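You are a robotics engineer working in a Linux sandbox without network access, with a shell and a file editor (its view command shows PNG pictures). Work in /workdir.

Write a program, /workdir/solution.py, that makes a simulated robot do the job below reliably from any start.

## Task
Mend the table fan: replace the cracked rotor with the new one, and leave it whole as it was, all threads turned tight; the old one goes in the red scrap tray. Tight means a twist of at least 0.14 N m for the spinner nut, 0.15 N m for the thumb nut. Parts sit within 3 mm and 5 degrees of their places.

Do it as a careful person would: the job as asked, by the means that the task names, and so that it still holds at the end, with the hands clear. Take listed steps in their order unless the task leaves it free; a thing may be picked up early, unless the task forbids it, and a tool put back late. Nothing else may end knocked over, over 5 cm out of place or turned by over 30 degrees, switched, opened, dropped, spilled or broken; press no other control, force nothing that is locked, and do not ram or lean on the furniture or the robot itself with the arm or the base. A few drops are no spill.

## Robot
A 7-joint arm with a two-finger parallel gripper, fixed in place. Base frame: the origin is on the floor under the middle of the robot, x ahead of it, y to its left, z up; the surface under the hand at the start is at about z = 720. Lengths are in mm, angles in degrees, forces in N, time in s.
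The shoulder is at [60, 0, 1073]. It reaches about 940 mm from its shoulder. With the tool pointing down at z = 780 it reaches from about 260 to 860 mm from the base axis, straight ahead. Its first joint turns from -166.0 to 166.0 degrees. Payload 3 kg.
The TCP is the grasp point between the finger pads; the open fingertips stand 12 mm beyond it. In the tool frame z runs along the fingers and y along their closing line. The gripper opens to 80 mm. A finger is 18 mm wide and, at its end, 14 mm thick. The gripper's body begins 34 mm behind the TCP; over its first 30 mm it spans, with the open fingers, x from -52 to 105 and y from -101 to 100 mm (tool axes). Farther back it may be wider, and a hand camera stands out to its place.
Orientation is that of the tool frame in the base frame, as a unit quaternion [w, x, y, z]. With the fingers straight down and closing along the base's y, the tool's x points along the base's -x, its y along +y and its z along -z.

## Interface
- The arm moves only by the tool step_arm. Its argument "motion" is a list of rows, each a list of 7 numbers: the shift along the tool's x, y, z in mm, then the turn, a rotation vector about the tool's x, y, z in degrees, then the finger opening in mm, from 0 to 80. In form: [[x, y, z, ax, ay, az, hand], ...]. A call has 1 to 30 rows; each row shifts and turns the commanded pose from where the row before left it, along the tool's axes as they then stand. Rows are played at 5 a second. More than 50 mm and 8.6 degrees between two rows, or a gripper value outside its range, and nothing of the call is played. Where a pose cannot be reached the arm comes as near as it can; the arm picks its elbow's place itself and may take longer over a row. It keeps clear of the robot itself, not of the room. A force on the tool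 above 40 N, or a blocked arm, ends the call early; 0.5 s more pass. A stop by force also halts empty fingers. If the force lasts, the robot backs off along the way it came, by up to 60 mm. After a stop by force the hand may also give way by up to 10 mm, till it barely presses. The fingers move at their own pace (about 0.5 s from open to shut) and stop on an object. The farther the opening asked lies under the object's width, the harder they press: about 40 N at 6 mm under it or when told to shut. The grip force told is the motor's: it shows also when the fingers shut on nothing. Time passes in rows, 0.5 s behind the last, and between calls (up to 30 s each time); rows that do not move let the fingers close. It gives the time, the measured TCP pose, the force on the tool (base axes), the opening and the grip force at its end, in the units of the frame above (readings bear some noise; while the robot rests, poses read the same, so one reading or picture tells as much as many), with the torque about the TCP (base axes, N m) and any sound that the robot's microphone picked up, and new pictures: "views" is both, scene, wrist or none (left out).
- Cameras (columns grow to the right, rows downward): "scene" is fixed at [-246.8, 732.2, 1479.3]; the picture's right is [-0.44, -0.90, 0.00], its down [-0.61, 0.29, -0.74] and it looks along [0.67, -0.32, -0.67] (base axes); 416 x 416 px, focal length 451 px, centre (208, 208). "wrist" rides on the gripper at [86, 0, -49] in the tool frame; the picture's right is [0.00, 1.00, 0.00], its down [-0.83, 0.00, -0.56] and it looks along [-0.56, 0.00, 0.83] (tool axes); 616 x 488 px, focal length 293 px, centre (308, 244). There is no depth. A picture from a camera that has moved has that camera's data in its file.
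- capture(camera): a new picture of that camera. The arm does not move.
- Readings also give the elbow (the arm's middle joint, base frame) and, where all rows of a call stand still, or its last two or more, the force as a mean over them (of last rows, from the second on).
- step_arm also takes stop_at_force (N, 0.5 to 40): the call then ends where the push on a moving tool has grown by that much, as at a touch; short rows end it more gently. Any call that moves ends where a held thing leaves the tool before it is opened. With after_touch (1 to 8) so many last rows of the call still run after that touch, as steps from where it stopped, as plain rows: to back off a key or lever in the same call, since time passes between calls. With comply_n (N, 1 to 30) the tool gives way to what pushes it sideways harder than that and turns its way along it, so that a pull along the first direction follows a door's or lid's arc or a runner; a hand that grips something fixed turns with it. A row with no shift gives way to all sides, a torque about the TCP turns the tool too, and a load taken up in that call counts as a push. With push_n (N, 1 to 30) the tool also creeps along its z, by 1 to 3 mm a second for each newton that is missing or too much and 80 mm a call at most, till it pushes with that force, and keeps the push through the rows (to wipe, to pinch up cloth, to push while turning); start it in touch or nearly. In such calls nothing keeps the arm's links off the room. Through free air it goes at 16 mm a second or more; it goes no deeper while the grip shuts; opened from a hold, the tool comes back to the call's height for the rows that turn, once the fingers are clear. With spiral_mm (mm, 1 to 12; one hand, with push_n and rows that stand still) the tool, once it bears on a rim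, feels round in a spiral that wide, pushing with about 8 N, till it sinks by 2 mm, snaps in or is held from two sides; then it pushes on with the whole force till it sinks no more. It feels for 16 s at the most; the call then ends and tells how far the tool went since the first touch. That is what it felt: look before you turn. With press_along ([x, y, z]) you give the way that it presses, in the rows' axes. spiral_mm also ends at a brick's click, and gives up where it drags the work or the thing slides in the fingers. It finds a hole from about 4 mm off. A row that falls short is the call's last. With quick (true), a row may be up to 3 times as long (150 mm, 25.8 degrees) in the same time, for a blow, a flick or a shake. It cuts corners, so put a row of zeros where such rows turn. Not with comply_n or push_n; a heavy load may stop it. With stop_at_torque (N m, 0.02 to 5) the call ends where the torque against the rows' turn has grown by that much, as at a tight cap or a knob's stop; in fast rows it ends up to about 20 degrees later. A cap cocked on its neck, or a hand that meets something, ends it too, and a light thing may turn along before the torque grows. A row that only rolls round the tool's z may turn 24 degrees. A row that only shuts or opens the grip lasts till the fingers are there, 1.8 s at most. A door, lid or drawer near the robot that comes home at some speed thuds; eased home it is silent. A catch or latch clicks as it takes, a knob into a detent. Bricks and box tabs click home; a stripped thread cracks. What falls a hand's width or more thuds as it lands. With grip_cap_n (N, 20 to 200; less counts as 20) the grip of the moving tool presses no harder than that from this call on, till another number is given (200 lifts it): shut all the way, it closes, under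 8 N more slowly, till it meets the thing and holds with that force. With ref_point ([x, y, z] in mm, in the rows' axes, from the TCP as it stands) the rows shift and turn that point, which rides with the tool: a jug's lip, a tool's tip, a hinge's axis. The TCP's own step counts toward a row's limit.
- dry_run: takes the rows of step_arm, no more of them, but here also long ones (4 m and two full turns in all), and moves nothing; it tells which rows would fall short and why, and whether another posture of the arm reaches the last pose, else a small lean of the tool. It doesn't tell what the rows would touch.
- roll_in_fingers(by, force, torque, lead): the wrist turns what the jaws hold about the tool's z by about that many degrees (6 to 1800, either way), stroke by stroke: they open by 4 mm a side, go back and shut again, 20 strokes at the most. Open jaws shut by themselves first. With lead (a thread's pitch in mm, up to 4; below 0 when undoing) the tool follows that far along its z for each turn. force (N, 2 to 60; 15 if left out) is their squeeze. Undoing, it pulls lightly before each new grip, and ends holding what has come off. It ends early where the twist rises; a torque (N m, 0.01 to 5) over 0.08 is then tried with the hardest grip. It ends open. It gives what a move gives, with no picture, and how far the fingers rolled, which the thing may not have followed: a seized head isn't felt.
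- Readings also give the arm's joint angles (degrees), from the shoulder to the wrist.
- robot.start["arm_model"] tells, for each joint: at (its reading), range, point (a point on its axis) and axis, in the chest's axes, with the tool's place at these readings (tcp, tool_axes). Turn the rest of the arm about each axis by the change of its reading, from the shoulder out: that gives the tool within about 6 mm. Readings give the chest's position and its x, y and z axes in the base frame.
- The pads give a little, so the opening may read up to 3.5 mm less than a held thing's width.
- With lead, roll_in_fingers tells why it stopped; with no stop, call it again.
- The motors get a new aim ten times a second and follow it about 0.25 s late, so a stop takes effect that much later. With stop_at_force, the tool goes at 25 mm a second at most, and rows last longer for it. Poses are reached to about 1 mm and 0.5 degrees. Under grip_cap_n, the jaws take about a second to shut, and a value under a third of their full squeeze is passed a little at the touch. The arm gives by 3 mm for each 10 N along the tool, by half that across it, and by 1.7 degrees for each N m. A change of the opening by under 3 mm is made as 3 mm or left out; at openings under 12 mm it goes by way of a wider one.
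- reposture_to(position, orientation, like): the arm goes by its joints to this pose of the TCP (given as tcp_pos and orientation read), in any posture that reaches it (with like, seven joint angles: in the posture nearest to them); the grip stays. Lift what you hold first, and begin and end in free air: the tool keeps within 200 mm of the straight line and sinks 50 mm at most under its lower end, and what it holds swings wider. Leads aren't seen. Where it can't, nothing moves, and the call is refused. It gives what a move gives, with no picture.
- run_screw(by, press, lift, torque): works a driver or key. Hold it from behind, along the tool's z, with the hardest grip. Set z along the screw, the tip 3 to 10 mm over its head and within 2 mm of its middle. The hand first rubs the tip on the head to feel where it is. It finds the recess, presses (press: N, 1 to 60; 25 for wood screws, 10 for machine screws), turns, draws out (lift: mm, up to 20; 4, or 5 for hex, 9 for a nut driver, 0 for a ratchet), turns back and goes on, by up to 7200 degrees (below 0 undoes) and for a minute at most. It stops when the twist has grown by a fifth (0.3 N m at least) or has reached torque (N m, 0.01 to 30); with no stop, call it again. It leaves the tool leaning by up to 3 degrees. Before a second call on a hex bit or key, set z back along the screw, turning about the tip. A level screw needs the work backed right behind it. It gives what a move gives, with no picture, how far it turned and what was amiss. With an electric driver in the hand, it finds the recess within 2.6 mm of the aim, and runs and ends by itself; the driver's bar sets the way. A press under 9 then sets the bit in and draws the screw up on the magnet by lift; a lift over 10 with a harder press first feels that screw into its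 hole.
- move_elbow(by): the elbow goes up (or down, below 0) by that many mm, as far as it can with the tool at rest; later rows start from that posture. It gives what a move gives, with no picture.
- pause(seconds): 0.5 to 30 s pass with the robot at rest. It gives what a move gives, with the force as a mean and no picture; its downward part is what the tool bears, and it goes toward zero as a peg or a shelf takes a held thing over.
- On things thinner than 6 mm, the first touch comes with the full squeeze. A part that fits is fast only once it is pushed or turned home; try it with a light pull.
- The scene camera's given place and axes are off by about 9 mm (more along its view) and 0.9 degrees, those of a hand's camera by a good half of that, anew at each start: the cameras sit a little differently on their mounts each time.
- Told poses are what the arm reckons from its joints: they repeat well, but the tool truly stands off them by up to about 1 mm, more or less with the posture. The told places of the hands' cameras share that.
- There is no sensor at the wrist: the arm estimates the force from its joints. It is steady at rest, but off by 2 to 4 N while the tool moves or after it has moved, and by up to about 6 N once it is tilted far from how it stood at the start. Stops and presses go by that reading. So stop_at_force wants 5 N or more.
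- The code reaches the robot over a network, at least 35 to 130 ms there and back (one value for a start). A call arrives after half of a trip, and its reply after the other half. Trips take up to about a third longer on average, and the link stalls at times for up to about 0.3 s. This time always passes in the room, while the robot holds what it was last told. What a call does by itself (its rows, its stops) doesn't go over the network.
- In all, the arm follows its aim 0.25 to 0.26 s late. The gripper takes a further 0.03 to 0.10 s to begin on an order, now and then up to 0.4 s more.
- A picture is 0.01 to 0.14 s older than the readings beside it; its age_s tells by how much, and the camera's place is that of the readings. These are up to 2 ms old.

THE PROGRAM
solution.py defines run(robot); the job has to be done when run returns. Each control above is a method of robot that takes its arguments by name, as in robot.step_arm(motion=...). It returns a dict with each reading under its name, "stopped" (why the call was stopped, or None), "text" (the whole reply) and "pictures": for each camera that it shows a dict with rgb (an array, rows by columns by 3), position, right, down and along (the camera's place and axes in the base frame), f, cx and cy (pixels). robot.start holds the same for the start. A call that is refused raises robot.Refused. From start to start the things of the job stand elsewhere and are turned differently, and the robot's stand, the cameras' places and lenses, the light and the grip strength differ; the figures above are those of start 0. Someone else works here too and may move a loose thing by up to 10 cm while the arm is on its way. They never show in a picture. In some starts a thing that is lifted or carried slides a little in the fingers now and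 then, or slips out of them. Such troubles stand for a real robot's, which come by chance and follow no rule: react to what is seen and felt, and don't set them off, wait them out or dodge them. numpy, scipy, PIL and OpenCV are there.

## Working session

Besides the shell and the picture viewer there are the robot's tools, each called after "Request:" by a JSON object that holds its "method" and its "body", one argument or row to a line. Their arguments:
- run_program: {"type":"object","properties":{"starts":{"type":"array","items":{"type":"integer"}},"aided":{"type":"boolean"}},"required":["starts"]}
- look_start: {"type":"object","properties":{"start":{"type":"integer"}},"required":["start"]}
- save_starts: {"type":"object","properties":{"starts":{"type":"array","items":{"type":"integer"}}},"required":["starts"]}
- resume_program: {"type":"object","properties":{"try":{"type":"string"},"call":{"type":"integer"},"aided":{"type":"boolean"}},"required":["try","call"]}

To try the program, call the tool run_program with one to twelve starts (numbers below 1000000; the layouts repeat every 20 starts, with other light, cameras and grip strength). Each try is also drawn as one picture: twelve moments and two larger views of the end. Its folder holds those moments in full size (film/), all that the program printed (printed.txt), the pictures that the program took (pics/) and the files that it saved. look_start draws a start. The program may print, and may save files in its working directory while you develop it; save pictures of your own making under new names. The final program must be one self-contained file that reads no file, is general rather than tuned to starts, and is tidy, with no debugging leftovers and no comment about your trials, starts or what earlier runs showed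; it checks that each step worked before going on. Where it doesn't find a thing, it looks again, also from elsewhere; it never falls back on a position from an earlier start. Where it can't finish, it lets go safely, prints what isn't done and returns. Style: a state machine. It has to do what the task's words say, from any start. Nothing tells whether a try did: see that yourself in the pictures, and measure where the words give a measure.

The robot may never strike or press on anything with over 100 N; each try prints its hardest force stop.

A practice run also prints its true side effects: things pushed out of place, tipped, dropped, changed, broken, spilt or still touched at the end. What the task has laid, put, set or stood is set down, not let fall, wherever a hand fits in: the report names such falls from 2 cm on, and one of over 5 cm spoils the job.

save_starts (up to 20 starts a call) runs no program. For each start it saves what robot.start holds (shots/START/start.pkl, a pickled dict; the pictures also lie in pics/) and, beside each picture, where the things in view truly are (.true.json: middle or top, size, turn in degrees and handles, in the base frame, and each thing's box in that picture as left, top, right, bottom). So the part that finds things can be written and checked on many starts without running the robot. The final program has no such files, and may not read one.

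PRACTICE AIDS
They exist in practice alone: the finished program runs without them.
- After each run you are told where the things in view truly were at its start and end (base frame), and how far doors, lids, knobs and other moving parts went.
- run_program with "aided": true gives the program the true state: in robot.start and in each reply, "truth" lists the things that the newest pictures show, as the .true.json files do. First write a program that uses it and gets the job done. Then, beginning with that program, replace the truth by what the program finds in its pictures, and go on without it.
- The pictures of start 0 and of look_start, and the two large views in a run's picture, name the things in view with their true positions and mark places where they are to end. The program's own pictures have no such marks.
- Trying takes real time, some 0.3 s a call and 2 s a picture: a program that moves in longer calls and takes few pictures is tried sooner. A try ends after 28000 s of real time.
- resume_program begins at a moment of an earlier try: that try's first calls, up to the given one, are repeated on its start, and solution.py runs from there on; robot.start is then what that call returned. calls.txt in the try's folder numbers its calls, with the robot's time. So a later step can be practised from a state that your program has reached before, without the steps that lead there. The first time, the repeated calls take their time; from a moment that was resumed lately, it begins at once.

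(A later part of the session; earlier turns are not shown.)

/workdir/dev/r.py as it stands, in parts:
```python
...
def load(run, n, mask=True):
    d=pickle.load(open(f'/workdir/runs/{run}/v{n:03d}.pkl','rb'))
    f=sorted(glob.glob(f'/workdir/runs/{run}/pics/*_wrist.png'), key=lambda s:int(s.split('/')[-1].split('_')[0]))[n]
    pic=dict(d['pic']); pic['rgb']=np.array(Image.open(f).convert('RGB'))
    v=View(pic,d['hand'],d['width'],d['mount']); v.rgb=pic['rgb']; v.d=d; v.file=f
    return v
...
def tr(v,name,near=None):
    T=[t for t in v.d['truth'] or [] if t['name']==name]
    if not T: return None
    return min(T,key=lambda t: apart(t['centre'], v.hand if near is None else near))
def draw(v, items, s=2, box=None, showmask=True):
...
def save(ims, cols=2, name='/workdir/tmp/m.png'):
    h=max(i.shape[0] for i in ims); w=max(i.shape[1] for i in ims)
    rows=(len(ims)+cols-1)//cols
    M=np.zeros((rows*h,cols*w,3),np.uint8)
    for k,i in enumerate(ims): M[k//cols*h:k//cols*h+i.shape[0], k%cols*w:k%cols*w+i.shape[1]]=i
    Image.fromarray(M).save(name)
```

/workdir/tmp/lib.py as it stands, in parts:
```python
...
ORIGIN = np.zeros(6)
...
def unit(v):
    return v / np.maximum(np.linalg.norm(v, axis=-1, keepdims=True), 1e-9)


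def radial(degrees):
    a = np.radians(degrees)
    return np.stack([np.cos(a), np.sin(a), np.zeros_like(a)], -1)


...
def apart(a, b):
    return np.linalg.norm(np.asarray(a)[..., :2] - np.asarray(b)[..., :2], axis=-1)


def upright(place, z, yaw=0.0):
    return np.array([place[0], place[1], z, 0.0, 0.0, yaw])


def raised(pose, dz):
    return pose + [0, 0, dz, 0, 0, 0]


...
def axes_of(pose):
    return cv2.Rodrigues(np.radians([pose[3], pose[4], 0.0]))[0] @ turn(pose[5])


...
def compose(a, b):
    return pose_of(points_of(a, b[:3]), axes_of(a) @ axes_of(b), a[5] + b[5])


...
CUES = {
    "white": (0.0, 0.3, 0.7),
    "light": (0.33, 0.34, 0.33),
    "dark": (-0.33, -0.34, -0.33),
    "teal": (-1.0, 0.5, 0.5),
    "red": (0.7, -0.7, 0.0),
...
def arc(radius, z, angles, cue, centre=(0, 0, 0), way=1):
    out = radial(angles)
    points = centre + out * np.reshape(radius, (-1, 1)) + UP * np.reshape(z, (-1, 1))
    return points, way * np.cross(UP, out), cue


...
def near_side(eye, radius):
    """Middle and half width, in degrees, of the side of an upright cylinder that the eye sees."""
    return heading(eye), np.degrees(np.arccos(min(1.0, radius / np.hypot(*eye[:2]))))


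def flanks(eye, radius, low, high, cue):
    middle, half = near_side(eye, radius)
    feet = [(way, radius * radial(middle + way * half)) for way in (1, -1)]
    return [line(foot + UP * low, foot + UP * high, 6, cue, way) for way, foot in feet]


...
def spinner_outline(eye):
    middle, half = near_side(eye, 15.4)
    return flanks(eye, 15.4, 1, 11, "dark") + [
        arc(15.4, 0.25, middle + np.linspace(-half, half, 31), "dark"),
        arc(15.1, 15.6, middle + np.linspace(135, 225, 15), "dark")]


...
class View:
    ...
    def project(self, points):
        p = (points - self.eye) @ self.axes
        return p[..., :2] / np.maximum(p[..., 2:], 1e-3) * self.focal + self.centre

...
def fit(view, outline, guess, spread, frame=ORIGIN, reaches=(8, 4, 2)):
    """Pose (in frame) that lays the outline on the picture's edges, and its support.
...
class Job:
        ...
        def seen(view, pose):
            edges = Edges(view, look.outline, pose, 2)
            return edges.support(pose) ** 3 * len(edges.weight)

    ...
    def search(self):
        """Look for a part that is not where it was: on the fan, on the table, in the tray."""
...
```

```bash
cd /workdir && for s in 13 1 2; do echo == $s; grep -B14 -m2 "not seen on its thread" runs/009_start$s/log.txt | grep -v "^--" | cut -c1-170; done
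```

```text
== 13
    = rise_on_thread 1.49
  #238 515s 1rf [422.3 371.7 864.2  -0.2   0.1 -29.2] F [-1.5  2.0 -1.2] Tz-0.01 w39.2 ff0.0 T(423 372 b848 y107 t0) 
  #239 516s 1rf [422.7 372.5 863.8   0.3  -0.1 -29.2] F [-1.7  0.5 -1.4] Tz-0.05 w39.2 ff0.0 T(423 372 b848 y107 t0) 
  #240 521s 22r [421.9 373.0 865.3   0.6  -0.0 -29.7] F [0.1 2.4 0.3] Tz-0.11 w38.9 ff0.1 T(423 372 b849 y-19 t0) 
  #241 522s LOOK72 [421.8 373.0 865.2   0.5  -0.0 -29.2] F [-1.1  1.6  1.3] Tz-0.12 w38.9 ff0.1 T(423 372 b849 y-19 t0) 
      fit follow_fan housing [422.5 372.5 854.6  -0.0   0.2  53.1] 0.93
      fit rise_on_thread spinner [-0.1 -0.0  2.3  0.0  0.0  0.0] 0.38
      fit rise_on_thread spinner [-0.1 -0.0  2.3  0.0  0.0  0.0] 0.38
      fit rise_on_thread spinner [-0.0  0.0  5.4  0.0  0.0  0.0] 0.26
  #242 523s LOOK73 [421.8 373.0 865.2   0.5  -0.0 -29.2] F [-1.2  1.7  1.3] Tz-0.12 w38.9 ff0.1 T(423 372 b849 y-19 t0) 
      fit follow_fan housing [422.6 372.5 854.7  -0.0   0.2  53.1] 0.94
      fit rise_on_thread spinner [-0.0 -0.0  2.3  0.0  0.0  0.0] 0.40
      fit rise_on_thread spinner [-0.0 -0.0  2.3  0.0  0.0  0.0] 0.40
      fit rise_on_thread spinner [0.0 0.0 5.5 0.0 0.0 0.0] 0.29
!! unscrew: Trouble the spinner nut is not seen on its thread
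      fit rise_on_thread spinner [ 0.0 -0.0  2.5  0.0  0.0  0.0] 0.86
    = rise_on_thread 2.50
  #251 539s 16rf [422.4 372.2 865.5   0.0   0.0 -29.5] F [-0.4  2.1  1.3] Tz-0.01 w38.9 ff0.0 T(423 372 b849 y-19 t0) 
  #252 545s 22r [422.9 372.4 866.4   0.2   0.2 -29.8] F [-0.6  1.6 -1.2] Tz-0.04 w39.1 ff0.0 T(423 372 b850 y-145 t0) 
  #253 546s LOOK77 [422.6 372.2 866.3   0.0   0.0 -29.3] F [-0.3  1.1 -0.9] Tz0.0 w39.1 ff0.0 T(423 372 b850 y-145 t0) 
      fit follow_fan housing [422.3 372.4 854.5  -0.0   0.2  53.1] 0.95
      fit rise_on_thread spinner [ 0.0 -0.0  1.5  0.0  0.0  0.0] 0.16
      fit rise_on_thread spinner [ 0.0 -0.0  3.1  0.0  0.0  0.0] 0.45
      fit rise_on_thread spinner [ 0.1 -0.0  6.8  0.0  0.0  0.0] 0.33
  #254 546s LOOK78 [422.6 372.1 866.3   0.0   0.0 -29.3] F [-0.3  1.1 -0.9] Tz0.01 w39.1 ff0.0 T(423 372 b850 y-145 t0) 
      fit follow_fan housing [422.3 372.4 854.6  -0.0   0.2  53.1] 0.95
      fit rise_on_thread spinner [ 0.0 -0.0  1.4  0.0  0.0  0.0] 0.16
      fit rise_on_thread spinner [ 0.0 -0.1  3.1  0.0  0.0  0.0] 0.43
      fit rise_on_thread spinner [ 0.1 -0.0  7.1  0.0  0.0  0.0] 0.33
!! unscrew: Trouble the spinner nut is not seen on its thread
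== 1
    = rise_on_thread 1.67
  #236 511s 1rf [347.4 371.3 864.4   0.1  -0.2 -22.8] F [-0.5 -0.1 -0.1] Tz0.01 w39.1 ff0.0 T(348 371 b848 y117 t0) 
  #237 512s 1rf [348.5 370.7 863.8  -0.2   0.2 -22.8] F [ 0.8 -1.3 -0.1] Tz-0.02 w39.1 ff0.0 T(348 371 b848 y117 t0) 
  #238 517s 22r [348.8 371.3 864.4  -0.2   0.2 -23.4] F [ 0.3 -0.4  0.0] Tz0.1 w38.4 ff0.1 T(348 371 b849 y-14 t0) 
  #239 518s LOOK72 [348.6 371.3 864.6  -0.1   0.2 -22.8] F [ 0.1 -0.2 -0.4] Tz0.02 w38.4 ff0.1 T(348 371 b849 y-14 t0) 
      fit follow_fan housing [347.9 371.5 854.6   0.1   0.1  53.8] 0.89
      fit rise_on_thread spinner [-0.0  0.0  0.5  0.0  0.0  0.0] 0.10
      fit rise_on_thread spinner [-0.1 -0.0  2.5  0.0  0.0  0.0] 0.41
      fit rise_on_thread spinner [-0.0  0.0  5.5  0.0  0.0  0.0] 0.26
  #240 519s LOOK73 [348.6 371.3 864.6  -0.1   0.2 -22.8] F [ 0.1 -0.2 -0.4] Tz0.03 w38.4 ff0.0 T(348 371 b849 y-14 t0) 
      fit follow_fan housing [348.0 371.5 854.7   0.1   0.1  53.8] 0.86
      fit rise_on_thread spinner [-0.1  0.0  0.8  0.0  0.0  0.0] 0.14
      fit rise_on_thread spinner [-0.1 -0.0  2.5  0.0  0.0  0.0] 0.41
      fit rise_on_thread spinner [0.1 0.1 5.9 0.0 0.0 0.0] 0.33
!! unscrew: Trouble the spinner nut is not seen on its thread
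    = rise_on_thread 2.54
  #249 536s 16rf [347.3 371.3 865.4   0.0   0.1 -23.3] F [-1.0 -1.1 -0.4] Tz0.19 w38.4 ff0.0 T(348 371 b849 y-14 t0) 
  #250 536s 1rf [348.3 371.1 865.6   0.0   0.1 -22.6] F [-0.8 -0.9 -0.6] Tz0.23 w38.4 ff0.0 T(348 371 b849 y-14 t0) 
  #251 542s 22r [348.2 370.5 866.4  -0.3  -0.2 -23.0] F [-0.9  0.3 -0.4] Tz0.1 w38.9 ff0.1 T(348 371 b850 y-142 t0) 
  #252 542s LOOK77 [348.2 370.7 866.7  -0.2  -0.1 -22.4] F [-0.3 -0.7 -0.4] Tz0.07 w38.9 ff0.0 T(348 371 b850 y-142 t0) 
      fit follow_fan housing [348.0 371.2 854.7   0.0   0.1  53.8] 0.88
      fit rise_on_thread spinner [0.0 0.0 0.5 0.0 0.0 0.0] 0.12
      fit rise_on_thread spinner [0.0 0.0 3.3 0.0 0.0 0.0] 0.38
      fit rise_on_thread spinner [0.0 0.0 6.8 0.0 0.0 0.0] 0.29
  #253 544s LOOK78 [348.1 370.7 866.6  -0.2  -0.1 -22.4] F [-0.2 -0.9 -0.4] Tz0.07 w38.9 ff0.1 T(348 371 b850 y-142 t0) 
      fit follow_fan housing [348.1 371.2 854.8   0.1   0.1  53.8] 0.89
      fit rise_on_thread spinner [0.0 0.0 0.9 0.0 0.0 0.0] 0.09
      fit rise_on_thread spinner [0.0 0.0 3.2 0.0 0.0 0.0] 0.34
      fit rise_on_thread spinner [0.0 0.0 6.7 0.0 0.0 0.0] 0.34
!! unscrew: Trouble the spinner nut is not seen on its thread
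== 2
    = rise_on_thread 5.47
  #176 424s 1rf [589.5 562.2 883.8   0.2  -0.3   5.8] F [ 1.0 -1.1  1.1] Tz0.08 w29.0 ff0.1 T(590 562 b864 y85 t0) 
  #177 425s 1rf [590.7 563.0 884.5   0.2   0.2   5.8] F [ 0.7 -1.2  0.3] Tz0.05 w29.0 ff0.0 T(590 562 b864 y85 t0) 
  #178 433s 30r [590.5 563.3 885.8   0.3   0.1   5.6] F [ 0.8 -0.4 -0.8] Tz0.05 w28.8 ff0.0 T(590 563 b865 y-3 t0) 
  #179 434s LOOK54 [590.7 563.0 885.6   0.2   0.1   6.1] F [ 0.5  0.1 -0.7] Tz0.02 w28.8 ff0.0 T(590 563 b865 y-3 t0) 
      fit follow_fan grille [524.1 471.2 855.5  -0.0  -0.1  54.4] 0.98
      fit rise_on_thread nut [-0.0 -0.0  0.8  0.0  0.0  0.0] 0.15
      fit rise_on_thread nut [-0.0 -0.0  2.9  0.0  0.0  0.0] 0.15
      fit rise_on_thread nut [-0.1 -0.1  6.3  0.0  0.0  0.0] 0.39
  #180 435s LOOK55 [590.7 563.0 885.6   0.2   0.1   6.1] F [ 0.7  0.2 -0.5] Tz0.01 w28.8 ff0.0 T(590 563 b865 y-3 t0) 
      fit follow_fan grille [524.1 471.2 855.6  -0.0  -0.1  54.5] 0.97
      fit rise_on_thread nut [-0.0  0.0  0.7  0.0  0.0  0.0] 0.21
      fit rise_on_thread nut [-0.0 -0.0  3.0  0.0  0.0  0.0] 0.14
      fit rise_on_thread nut [-0.1 -0.1  6.2  0.0  0.0  0.0] 0.35
!! unscrew: Trouble the thumb nut is not seen on its thread
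    = rise_on_thread 5.68
  #189 449s 7rf [589.9 564.2 884.2   0.1   0.2   6.5] F [ 1.5 -0.6  0.1] Tz-0.08 w28.8 ff0.2 T(590 563 b865 y-3 t0) 
  #190 450s 1rf [590.4 562.9 883.8   0.1   0.2   6.4] F [ 2.1 -1.1 -0.7] Tz-0.07 w28.8 ff0.0 T(590 563 b865 y-3 t0) 
  #191 459s 30r [590.6 563.8 884.5   0.1   0.1   5.8] F [-0.3 -0.2 -0.7] Tz-0.07 w28.8 ff0.0 T(590 563 b865 y-96 t0) 
  #192 460s LOOK59 [590.7 563.3 885.0   0.1   0.0   6.2] F [-0.5 -0.9 -0.7] Tz-0.07 w28.8 ff0.0 T(590 563 b865 y-96 t0) 
      fit follow_fan grille [524.0 471.1 855.5  -0.0  -0.1  54.4] 0.96
      fit rise_on_thread nut [-0.0  0.0  0.7  0.0  0.0  0.0] 0.14
      fit rise_on_thread nut [-0.0 -0.0  3.8  0.0  0.0  0.0] 0.11
      fit rise_on_thread nut [-0.1 -0.1  6.1  0.0  0.0  0.0] 0.29
  #193 461s LOOK60 [590.6 563.3 885.0   0.1   0.0   6.3] F [-0.4 -0.9 -0.8] Tz-0.07 w28.8 ff0.1 T(590 563 b865 y-96 t0) 
      fit follow_fan grille [524.0 471.1 855.5  -0.0  -0.0  54.4] 0.96
      fit rise_on_thread nut [-0.0 -0.0  0.7  0.0  0.0  0.0] 0.11
      fit rise_on_thread nut [-0.0 -0.0  3.7  0.0  0.0  0.0] 0.11
      fit rise_on_thread nut [-0.1 -0.1  6.0  0.0  0.0  0.0] 0.31
!! unscrew: Trouble the thumb nut is not seen on its thread
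```

```bash
cd /workdir && cat > dev/u2.py <<'EOF'
from r import *
ims=[]
for run,n,rise,nut in (('009_start13',72,2.3,0),('009_start13',77,3.1,0),('009_start1',77,3.3,0),('009_start2',54,6.2,1),('009_start2',59,6.1,1),('009_start2',52,5,1)):
    v=load(run,n); f=v.d['fan']
    seat=min([compose(f,upright(114*radial(a),4.3)) for a in (0.,120.,240.)],key=lambda p:apart(p,v.hand)) if nut else compose(f,raised(ORIGIN,-9))
    p=upright(seat,seat[2]+rise)
    ims.append(draw(v,[(nut_outline if nut else spinner_outline,p)],s=2,box=(200,260,420,460),showmask=False))
save(ims,3)
EOF
cd dev && python3 u2.py
```

```text
(no output)
```

View /workdir/tmp/m.png

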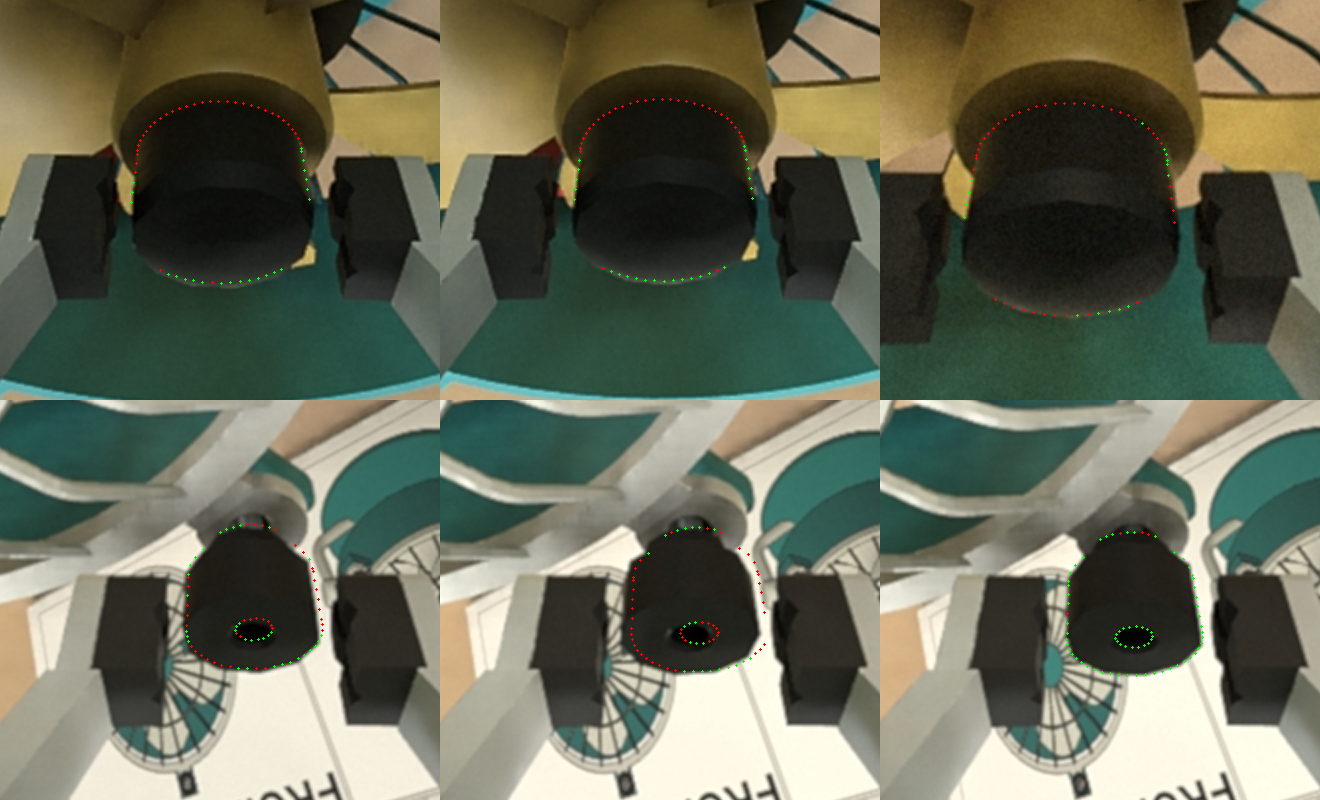

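```bash
cd /workdir && cat > dev/u3.py <<'EOF'
from r import *
for run,n,rise in (('009_start13',72,2.3),('009_start13',77,3.1),('009_start1',77,3.3),('009_start1',72,2.5)):
    v=load(run,n); f=v.d['fan']; seat=compose(f,raised(ORIGIN,-9)); p=upright(seat,seat[2]+rise)
    axes=axes_of(p)
    for k,(points,tangents,cue) in enumerate(spinner_outline((v.eye-p[:3])@axes)):
        if k<2: continue
        world=p[:3]+points@axes.T; at=v.project(world); along=unit(v.project(world+0.1*tangents@axes.T)-at); across=np.c_[-along[:,1],along[:,0]]
        steps=np.arange(-6,6.1,1)
        pr=at[:,None]+across[:,None]*steps[:,None]
        for name,ch in (('grey',v.image.mean(-1)),('R',v.image[...,0]),('G',v.image[...,1])):
            val=map_coordinates(ch,[pr[...,1],pr[...,0]],order=1)
            print(run,n,k,name,val[len(val)//3:2*len(val)//3].mean(0), 'sd',val[len(val)//3:2*len(val)//3,0].std().round(1))
EOF
cd dev && python3 u3.py
```

```text
009_start13 72 2 grey [14.2 13.8 13.5 13.2 13.5 15.4 18.1 19.6 20.4 21.5 23.0 25.0 27.1] sd 0.7
009_start13 72 2 R [15.9 15.6 15.3 15.3 16.6 20.4 24.9 27.8 29.4 31.2 33.4 35.9 38.7] sd 0.6
009_start13 72 2 G [15.8 15.4 15.1 15.0 15.4 17.6 20.6 22.6 23.8 25.1 26.8 28.9 31.3] sd 0.6
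009_start13 72 3 grey [37.9 40.5 43.5 46.3 48.5 50.9 55.5 61.0 58.8 49.1 43.4 42.7 42.7] sd 1.3
009_start13 72 3 R [37.3 39.8 42.7 45.4 47.8 50.3 54.7 59.3 55.3 43.4 36.0 34.5 34.3] sd 1.2
009_start13 72 3 G [40.5 43.4 46.6 49.6 52.0 54.7 60.1 66.8 66.4 58.8 54.5 54.5 54.7] sd 1.2
009_start13 77 2 grey [17.1 16.9 16.7 16.5 16.4 16.7 18.4 20.7 21.9 22.1 22.8 24.3 26.1] sd 0.8
009_start13 77 2 R [19.1 18.9 18.7 18.5 18.9 20.3 23.8 28.0 30.7 31.9 33.0 35.0 37.3] sd 0.8
009_start13 77 2 G [18.8 18.6 18.4 18.2 18.2 18.7 20.8 23.6 25.1 25.5 26.3 28.1 30.0] sd 0.9
009_start13 77 3 grey [45.3 48.6 51.7 54.5 57.9 63.8 72.2 72.8 59.0 48.8 47.7 48.8 49.4] sd 1.1
009_start13 77 3 R [44.6 47.9 50.9 53.7 57.1 62.7 70.3 69.3 53.3 41.1 38.8 39.3 39.8] sd 1.0
009_start13 77 3 G [48.2 51.7 55.1 58.4 62.3 69.0 78.5 80.8 68.9 60.3 60.3 61.9 62.9] sd 1.1
009_start1 77 2 grey [21.7 21.5 21.6 21.8 21.8 21.6 21.4 22.2 23.9 25.8 26.2 26.4 27.8] sd 1.9
009_start1 77 2 R [25.0 24.8 25.0 25.0 25.0 25.4 26.6 29.4 33.4 37.3 39.1 39.9 41.9] sd 1.7
009_start1 77 2 G [23.5 23.3 23.3 23.5 23.5 23.3 23.2 24.4 26.6 28.7 29.4 29.9 31.4] sd 2.1
009_start1 77 3 grey [46.4 48.6 51.7 55.5 59.8 63.9 64.9 60.4 55.6 53.6 53.4 54.1 54.8] sd 1.1
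009_start1 77 3 R [49.7 52.2 55.5 59.6 63.6 66.7 65.4 57.6 49.6 45.7 44.6 44.9 45.4] sd 1.2
009_start1 77 3 G [49.6 52.2 55.6 59.7 64.8 70.4 73.3 71.0 68.2 67.6 67.9 68.7 69.8] sd 1.3
009_start1 72 2 grey [21.4 20.6 20.1 20.0 20.3 22.2 24.8 26.5 27.1 27.7 29.0 30.6 32.8] sd 1.7
009_start1 72 2 R [24.8 24.3 24.0 24.4 25.7 29.4 34.6 38.5 40.3 41.7 43.5 45.7 48.6] sd 1.8
009_start1 72 2 G [22.8 22.1 21.6 21.6 22.0 24.1 27.3 29.7 30.6 31.5 33.0 34.7 37.1] sd 1.6
009_start1 72 3 grey [39.8 42.4 45.1 47.8 50.9 54.3 58.0 61.9 63.7 59.2 53.3 50.8 50.5] sd 0.8
009_start1 72 3 R [42.2 45.2 48.2 51.1 54.5 58.4 61.9 64.9 64.7 57.3 48.4 43.5 42.0] sd 0.8
009_start1 72 3 G [43.0 45.6 48.5 51.6 55.0 58.5 62.4 67.4 71.2 69.2 65.6 64.7 65.1] sd 0.8
```

```bash
cd /workdir && cat > dev/drift.py <<'EOF'
import sys,re
for run in sys.argv[1:]:
    out=[];last=None;st=None
    for l in open(f'/workdir/runs/{run}/log.txt'):
        m=re.search(r'fit follow_fan \w+ \[\s*(\S+)\s+(\S+)\s+\S+\s+\S+\s+\S+\s+(\S+)\] (\S+)',l)
        if m and float(m[4])>.55: last=[float(x) for x in m.groups()[:3]]
        if l.startswith('    = mount'): 
            v=re.findall(r'\[(.*?)\]',l)[1].split(); first=[float(v[0]),float(v[1]),float(v[5])]
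        m=re.match(r'([A-Z_]+) #(\d+) rt\d+ (\w+)',l)
        if m and m[1] in('UNSCREW','SET_DOWN','PUT_ON','TIGHTEN','INSPECT') and last and len(out)<22: out.append(f"{m[1][:3]}{m[3][0]}({last[0]-first[0]:.0f},{last[1]-first[1]:.0f},{last[2]-first[2]:.1f})")
    print(run,' '.join(out))
EOF
python3 dev/drift.py 009_start{1,2,7,9,13,16}
cat > dev/u4.py <<'EOF'
from r import *
import lib,re
def cases(kind):
    for s in (1,2,7,9,13,16):
        run=f'009_start{s}'; n=None; seen=set(); k=0
        for l in open(f'/workdir/runs/{run}/log.txt'):
            m=re.search(r'LOOK(\d+)',l)
            if m: n=int(m[1])
            if l.startswith('TIGHTEN'): k+=1
            if k>1: break
            m=re.search(r'fit follow_fan \w+ \[(.*?)\]',l)
            if m: fan=np.array(m[1].split(),float)
            if f'fit rise_on_thread {kind}' in l and n not in seen: seen.add(n); yield run,n,fan
if __name__=='__main__':
    V=[(run,n,f,load(run,n)) for run,n,f in cases('spinner')]
    print(len(V))
    for cue in ((-.33,-.34,-.33),(-1,0,0),(-1.5,0,0),(-1.2,-.5,0),(-2,0,0),(-1.5,-1,0)):
        lib.CUES['black']=cue
        def outline(eye):
            middle, half = near_side(eye, 15.4)
            return flanks(eye, 15.4, 1, 11, "black") + [arc(15.4, 0.25, middle + np.linspace(-half, half, 31), "black"), arc(15.1, 15.6, middle + np.linspace(135, 225, 15), "dark")]
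        R=[]
        for run,n,f,v in V:
            v.cues.pop('black',None)
            seat=compose(f,raised(ORIGIN,-9)); seat=upright(seat,seat[2],v.hand[5])
            F=sorted([fit(v,outline,raised(ORIGIN,r),(.25,.25,4,0,0,0),seat,(6,3,2)) for r in (0,3,6)],key=lambda f:-f[1])
            t=tr(v,'spinner nut')['foot_top_z'][0]-846
            other=max([q for p,q in F if abs(p[2]-F[0][0][2])>1],default=0)
            R.append((F[0][0][2]-t,F[0][1],other))
        R=np.array(R)
        print(cue,'err mean/sd/max %.2f %.2f %.2f'%(R[:,0].mean(),R[:,0].std(),abs(R[:,0]).max()),'best pct',np.percentile(R[:,1]*100,[0,5,25,50]),'other',np.percentile(R[:,2]*100,[50,95,100]),'margin min %.2f'%(R[:,1]-R[:,2]).min())
EOF
cd dev && time python3 u4.py
```

```text
009_start1 SETt(-1,2,0.2) UNSt(-1,2,0.2) SETt(-3,-3,3.3) UNSt(-3,-3,3.3) SETt(5,0,8.6) SETg(5,0,8.7) UNSs(5,0,8.7) UNSs(5,-0,8.7) UNSs(5,-0,8.7) UNSs(5,0,8.7) SETs(5,-0,8.8) SETc(6,-1,8.7) PUTn(6,-1,8.7) PUTn(5,-0,8.6) PUTn(6,-1,8.6) PUTn(6,-1,8.6) PUTn(5,-0,8.7) PUTn(5,-0,8.7) PUTn(5,-0,8.6) PUTn(5,-0,8.6) PUTn(5,-1,8.6) SETn(5,-1,8.6)
009_start2 SETt(-1,1,-0.2) UNSt(-1,1,-0.2) SETt(-3,-8,6.0) UNSt(-3,-8,6.0) UNSt(4,-6,9.5) UNSt(4,-6,9.4) SETt(4,-6,9.8) SETg(4,-6,9.7) UNSs(4,-6,9.7) SETs(4,-7,9.7) SETc(4,-7,9.6) PUTn(4,-7,9.6) PUTs(4,-7,9.7) TIGs(4,-6,9.7) TIGs(5,-6,9.7) TIGs(4,-7,9.8) TIGs(4,-7,9.7) TIGs(2,-8,9.8) TIGs(1,-8,9.9) TIGs(1,-8,9.9) TIGs(0,-7,9.9) TIGs(1,-8,9.9)
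009_start7 SETt(-2,2,0.6) UNSt(-2,2,0.6) SETt(-2,-1,1.8) UNSt(-2,-1,1.8) SETt(1,1,3.4) SETg(1,1,3.5) UNSs(1,1,3.5) SETs(0,0,4.9) SETc(2,0,3.5) PUTn(2,0,3.5) PUTn(1,-0,3.4) PUTn(1,-0,3.4) PUTn(1,0,3.5) PUTn(1,0,3.4) SETn(1,-0,3.4)
009_start9 SETt(-3,2,2.1) UNSt(-3,2,2.1) SETt(-4,-3,3.4) UNSt(-4,-3,3.4) SETt(4,0,7.6) SETg(3,-0,7.6) UNSs(3,-0,7.6) SETs(2,-1,7.3) SETc(2,-2,7.3) SETc(2,-2,7.3) SETc(2,-2,7.3) SETc(2,-2,7.3) PUTn(2,-2,7.3) PUTs(3,-2,6.9) TIGs(3,-1,7.2) TIGs(3,-1,7.3) TIGs(3,-1,6.5) TIGs(2,-1,5.8) TIGs(2,-1,5.7) TIGs(1,-2,5.3) TIGs(1,-2,4.9) TIGs(1,-2,4.8)
009_start13 SETt(-1,0,0.4) UNSt(-1,0,0.4) SETt(-2,-1,1.4) UNSt(-2,-1,1.4) SETt(10,2,8.0) SETg(10,2,8.1) UNSs(10,2,8.1) UNSs(10,1,8.1) UNSs(10,1,8.1) SETs(10,1,8.1) SETc(10,1,8.2) PUTn(10,1,8.2) PUTs(10,1,7.9) TIGs(10,1,8.0) TIGs(9,0,8.0) TIGs(9,0,7.9) TIGs(8,0,7.9) TIGs(8,0,7.8) TIGs(9,0,7.8) TIGs(9,0,7.8) TIGs(8,0,7.7) TIGs(8,0,7.6)
009_start16 SETt(-3,2,1.4) UNSt(-3,2,1.4) SETt(-4,0,1.8) UNSt(-4,0,1.8) SETt(6,3,7.2) SETg(5,3,7.2) UNSs(5,3,7.2) SETs(5,2,7.2) SETc(5,2,7.2) SETc(5,2,7.2) SETc(5,2,7.2) SETc(5,2,7.2) SETc(5,2,7.2) SETc(5,2,7.2) SETc(5,2,7.2) SETc(5,2,7.2) SETc(5,2,7.2) SETc(5,2,7.2)
142
(-0.33, -0.34, -0.33) err mean/sd/max -0.38 0.37 1.13 best pct [34.5 43.1 58.6 84.5] other [29.3 56.7 62.1] margin min 0.02
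(-1, 0, 0) err mean/sd/max -0.37 0.37 1.12 best pct [55.2 63.8 79.3 86.2] other [27.8 55.2 62.1] margin min 0.22
(-1.5, 0, 0) err mean/sd/max -0.36 0.36 1.12 best pct [69.0 74.2 82.8 87.9] other [32.8 58.6 63.8] margin min 0.24
(-1.2, -0.5, 0) err mean/sd/max -0.36 0.36 1.12 best pct [67.2 74.2 81.5 87.9] other [32.8 58.5 63.8] margin min 0.24
(-2, 0, 0) err mean/sd/max -0.36 0.36 1.12 best pct [69.0 77.6 82.8 87.9] other [36.2 58.6 65.5] margin min 0.22
(-1.5, -1, 0) err mean/sd/max -0.36 0.36 1.12 best pct [70.7 75.9 82.8 87.9] other [39.7 60.3 65.5] margin min 0.21
real	1m24.380s
user	1m23.194s
sys	0m1.220s
```

```bash
cd /workdir && awk '/^UNSCREW #136/,/^SET_DOWN #189/' runs/009_start13/log.txt | grep -v "fit rise_on" | cut -c1-150 | sed 's/      fit follow_fan grille/   fan/' | head -90
```

```text
UNSCREW #136 rt1365 thumb nut FAN > TABLE
  #137 315s 3r [355.2 609.2 924.7  -0.3  -0.1  19.3] F [-1.4  3.0 -2.0] Tz0.06 w34.7 ff0.1 T(355 610 b720 y134 t0) 
  #138 318s 5r [488.2 454.5 923.6   0.0  -0.1  24.4] F [0.1 1.3 0.3] Tz-0.05 w28.8 ff0.1 T(490 453 b859 y-44 t0) 
  #139 319s 1r [490.6 451.7 923.5   0.2  -0.2  24.4] F [-2.0  2.0 -0.2] Tz-0.02 w28.8 ff0.0 T(490 453 b859 y-44 t0) 
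  #140 320s LOOK44 [490.6 451.7 923.5   0.0  -0.1  24.4] F [-2.0  1.9 -0.4] Tz-0.02 w28.8 ff0.0 T(490 453 b859 y-44 t0) 
   fan [411.0 370.5 855.1  -0.1  -0.0  46.5] 0.93
  #141 322s 10rf [489.8 452.9 878.5   0.2  -0.2  24.4] F [-2.0  0.5  1.0] Tz-0.01 w28.8 ff0.1 T(490 453 b859 y-44 t0) 
  #142 323s 1rf [489.0 454.0 876.4  -0.3   0.4  25.0] F [-1.3  1.0 -0.1] Tz0.04 w28.8 ff0.0 T(490 453 b859 y-44 t0) 
  #143 324s 1r [489.6 453.5 876.8  -0.3   0.3  24.8] F [-0.5  0.5  0.2] Tz-0.21 w20.7 ff32.7 T(490 454 b859 y-43 t0) 
  #144 327s 11rt [489.6 453.5 877.0  -0.4   0.2  68.7] F [-2.4  3.2 -0.8] Tz0.08 w20.7 ff33.1 T(490 454 b859 y1 t0) 
  #145 328s 1r [489.6 453.5 877.0  -0.4   0.2  68.8] F [-2.6  3.0 -0.7] Tz0.09 w28.6 ff0.1 T(490 454 b859 y1 t0) 
  #146 329s 3rf [489.4 453.5 881.6   0.2  -0.1  46.2] F [-0.3  3.3 -1.3] Tz-0.02 w28.6 ff0.1 T(490 454 b859 y1 t0) 
    = wrench -0.01
  #147 330s LOOK45 [489.4 453.5 881.4   0.1   0.0  46.4] F [-0.4  3.2 -1.8] Tz-0.05 w28.6 ff0.1 T(490 454 b859 y1 t0) 
   fan [411.9 370.8 854.9   0.0   0.0  46.8] 0.93
    = rise_on_thread 0.16
  #148 332s 6rf [490.2 453.7 881.9   0.2  -0.0  -1.6] F [-2.9  1.7 -2.0] Tz-0.04 w28.6 ff0.0 T(490 454 b859 y1 t0) 
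  #149 341s 30r [489.6 453.7 882.6   0.2  -0.0  -1.7] F [-0.7  1.6  0.0] Tz-0.09 w28.6 ff0.0 T(491 454 b860 y-82 t0) 
  #150 342s LOOK46 [489.8 453.7 882.8   0.2  -0.0  -1.3] F [-1.3  2.0  0.1] Tz0.03 w28.6 ff0.0 T(491 454 b860 y-82 t0) 
   fan [412.6 371.8 855.1  -0.0   0.0  47.1] 0.93
    = rise_on_thread 0.95
  #151 343s 1rf [490.5 455.8 882.9   0.2  -0.0  -1.3] F [-0.9  2.5  1.2] Tz-0.03 w28.6 ff0.0 T(491 454 b860 y-82 t0) 
  #152 344s 1rf [490.2 455.0 881.9  -0.3   0.1  -0.6] F [-1.5  2.0  1.5] Tz-0.06 w28.6 ff0.1 T(491 454 b860 y-82 t0) 
  #153 352s 30r [489.8 455.3 883.7  -0.5  -0.1  -0.9] F [ 0.0  4.3 -0.2] Tz-0.14 w29.0 ff0.1 T(491 455 b861 y174 t0) 
  #154 352s LOOK47 [490.0 455.4 883.2  -0.3   0.0  -0.5] F [ 0.0  3.9 -1.2] Tz-0.03 w29.0 ff0.2 T(491 455 b861 y174 t0) 
   fan [413.6 372.3 854.9  -0.1   0.0  47.6] 0.93
    = rise_on_thread 1.68
  #155 354s 1rf [490.1 456.2 882.3  -0.3   0.0  -0.5] F [-1.7  3.0  0.0] Tz-0.17 w29.0 ff0.1 T(491 455 b861 y174 t0) 
  #156 362s 30r [491.1 456.0 883.4   0.1   0.1  -1.1] F [-0.1  1.5 -1.1] Tz-0.01 w28.8 ff0.1 T(491 456 b861 y85 t0) 
  #157 363s LOOK48 [490.8 456.2 883.4   0.0   0.0  -0.6] F [ 0.5  1.9 -0.7] Tz0.06 w28.8 ff0.1 T(491 456 b861 y85 t0) 
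   fan [415.1 371.4 855.0  -0.1   0.0  48.6] 0.92
    = rise_on_thread 2.55
  #158 364s 1rf [489.7 456.5 882.2   0.0   0.0   0.5] F [-1.6  2.5  0.2] Tz-0.08 w28.8 ff0.2 T(491 456 b861 y85 t0) 
  #159 365s 1rf [491.0 457.4 883.5   0.0   0.0   0.9] F [-1.4  3.6  0.6] Tz-0.05 w28.8 ff0.1 T(491 456 b861 y85 t0) 
  #160 374s 30r [491.3 457.1 883.8  -0.0   0.1   0.7] F [-1.4  1.6  0.4] Tz-0.07 w29.0 ff0.0 T(491 457 b862 y8 t0) 
  #161 374s LOOK49 [491.0 456.9 884.0  -0.0   0.1   1.0] F [-1.3  2.3  0.7] Tz-0.01 w29.0 ff0.1 T(491 457 b862 y8 t0) 
   fan [415.9 372.1 855.0  -0.0   0.0  49.0] 0.93
    = rise_on_thread 3.28
  #162 376s 1rf [490.5 458.8 882.6  -0.0   0.1   0.9] F [0.7 3.0 1.0] Tz0.11 w29.0 ff0.1 T(491 457 b862 y8 t0) 
  #163 376s 1rf [491.5 457.7 882.7  -0.0   0.1   1.0] F [0.2 2.3 1.3] Tz0.02 w29.0 ff0.1 T(491 457 b862 y8 t0) 
  #164 385s 30r [491.4 457.7 884.7  -0.1  -0.1   0.2] F [-0.8  2.5  1.1] Tz-0.14 w29.0 ff0.1 T(491 459 b863 y-81 t0) 
  #165 386s LOOK50 [491.1 458.0 884.3  -0.1  -0.1   0.7] F [-2.7  3.1  1.7] Tz-0.1 w29.0 ff0.2 T(491 459 b863 y-81 t0) 
   fan [417.6 372.6 855.0  -0.0  -0.0  49.9] 0.94
    = rise_on_thread 3.89
  #166 387s 1rf [490.5 460.2 883.4  -0.1  -0.1   2.1] F [-1.0  2.0  1.0] Tz-0.1 w29.0 ff0.0 T(491 459 b863 y-81 t0) 
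  #167 388s 1rf [491.5 459.7 882.4  -0.1  -0.1   1.9] F [-0.8  2.1  0.2] Tz0.03 w29.0 ff0.3 T(491 459 b863 y-81 t0) 
  #168 396s 30r [492.0 458.8 884.0   0.5   0.0   1.5] F [-0.8  3.5  1.2] Tz0.09 w29.2 ff0.1 T(492 460 b864 y-178 t0) 
  #169 397s LOOK51 [491.5 459.1 883.9   0.5   0.0   2.1] F [0.0 4.4 0.6] Tz-0.08 w29.2 ff0.0 T(492 460 b864 y-178 t0) 
   fan [419.0 372.8 855.0  -0.0   0.0  50.6] 0.93
    = rise_on_thread 4.72
  #170 398s 1rf [490.9 460.4 883.7  -0.0   0.1   2.6] F [-1.6  1.1  1.1] Tz0.0 w29.2 ff0.0 T(492 460 b864 y-178 t0) 
  #171 399s 1rf [491.6 461.4 883.2  -0.0   0.1   2.6] F [-1.0  2.6  1.0] Tz0.01 w29.2 ff0.1 T(492 460 b864 y-178 t0) 
  #172 407s 30r [491.1 461.7 884.3  -0.2   0.2   2.3] F [-1.5  2.7 -2.4] Tz-0.1 w29.3 ff0.1 T(492 461 b864 y63 t0) 
  #173 408s LOOK52 [491.2 461.7 884.2  -0.2   0.1   2.5] F [-1.3  2.5 -1.6] Tz-0.1 w29.3 ff0.1 T(492 461 b864 y63 t0) 
   fan [421.9 372.7 855.0  -0.0   0.0  51.9] 0.95
    = rise_on_thread 5.06
  #174 409s 1rf [493.1 462.4 882.9   0.2   0.0   3.9] F [-2.1  1.1 -0.9] Tz0.05 w29.3 ff0.0 T(492 461 b864 y63 t0) 
  #175 409s 1rf [491.9 462.8 884.4  -0.3  -0.4   3.9] F [-0.3  2.8 -1.5] Tz-0.04 w29.3 ff0.1 T(492 461 b864 y63 t0) 
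  #176 418s 30r [491.9 462.0 885.7  -0.2  -0.0   3.6] F [-1.2  1.6 -1.6] Tz-0.07 w29.3 ff0.1 T(492 463 b865 y-33 t0) 
  #177 418s LOOK53 [491.8 461.9 885.6  -0.3  -0.1   3.9] F [-1.4  2.1 -1.3] Tz-0.06 w29.3 ff0.0 T(492 463 b865 y-33 t0) 
   fan [423.1 372.7 855.0  -0.0   0.0  52.7] 0.95
    = rise_on_thread 5.83
  #178 419s 1rf [492.1 464.1 882.6   0.1  -0.2   4.8] F [-1.5  0.1  0.9] Tz0.09 w29.3 ff0.0 T(492 463 b865 y-33 t0) 
  #179 420s 1rf [492.1 462.9 884.1   0.1  -0.2   4.8] F [-0.5  0.5 -0.1] Tz0.03 w29.3 ff0.0 T(492 463 b865 y-33 t0) 
  #180 429s 30r [492.1 462.9 885.4   0.2   0.1   4.0] F [-0.2  2.4  0.8] Tz-0.12 w29.2 ff0.1 T(492 463 b865 y-132 t0) 
  #181 429s LOOK54 [491.8 463.1 885.4   0.2   0.1   4.6] F [-0.8  2.0 -1.1] Tz-0.15 w29.2 ff0.0 T(492 463 b865 y-132 t0) 
   fan [423.1 373.1 855.1   0.0   0.0  53.0] 0.93
    = rise_on_thread 6.24
PICK_UP #181 rt1949 thumb nut LOOSE > TABLE
  #182 432s 7rf [491.9 464.3 881.6  -0.1   0.2  53.2] F [-1.8  1.8 -0.4] Tz0.0 w29.2 ff0.0 T(492 463 b865 y-132 t0) 
  #183 433s 1r [491.8 464.4 881.6  -0.1   0.2  53.2] F [-2.4  1.2 -1.6] Tz0.01 w22.1 ff33.0 T(491 463 b865 y-129 t0) 
  #184 433s LOOK55 [491.8 464.4 881.6  -0.1   0.2  53.2] F [-2.5  1.4 -1.5] Tz0.01 w22.1 ff32.9 T(491 463 b865 y-129 t0) 
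      fit pick_up nut [ -1.2   0.0 -16.5  -0.1  -0.2  -0.2] 0.98
  #185 435s 4rf [491.8 464.2 885.7  -0.1   0.2  53.2] F [-2.3  1.0 -0.2] Tz0.06 w22.1 ff32.8 T(491 463 b869 y-129 t0) 
  #186 436s LOOK56 [491.8 464.2 885.6  -0.1   0.2  53.2] F [-2.2  1.4 -0.3] Tz0.06 w22.1 ff33.1 T(491 463 b869 y-129 t0) 
      fit lift_off grille [423.1 373.3 855.0  -0.0   0.0  53.1] 0.93
  #187 437s 3rf [491.8 463.9 897.0  -0.1   0.2  53.2] F [-0.3  0.9 -1.8] Tz-0.18 w22.1 ff33.3 T(491 463 b880 y-129 t0) 
  #188 438s 1r [492.0 464.5 930.8  -0.1   0.2  53.3] F [-0.6  2.8 -2.3] Tz-0.02 w22.1 ff33.2 T(491 463 b914 y-129 t0) 
  #189 439s LOOK57 [492.2 464.6 930.7  -0.1   0.2  53.2] F [-0.4  3.1 -2.4] Tz-0.02 w22.1 ff33.0 T(492 464 b914 y-129 t0) 
      fit look nut [ -1.3   0.3 -16.0  -0.1  -0.2  -0.2] 0.93
      fit look nut [ -1.3   0.2 -16.0  -0.1  -0.2  -0.2] 0.93
CHOOSE #189 rt2000 thumb nut HAND > TABLE
SET_DOWN #189 rt2000 thumb nut HAND > TABLE
```

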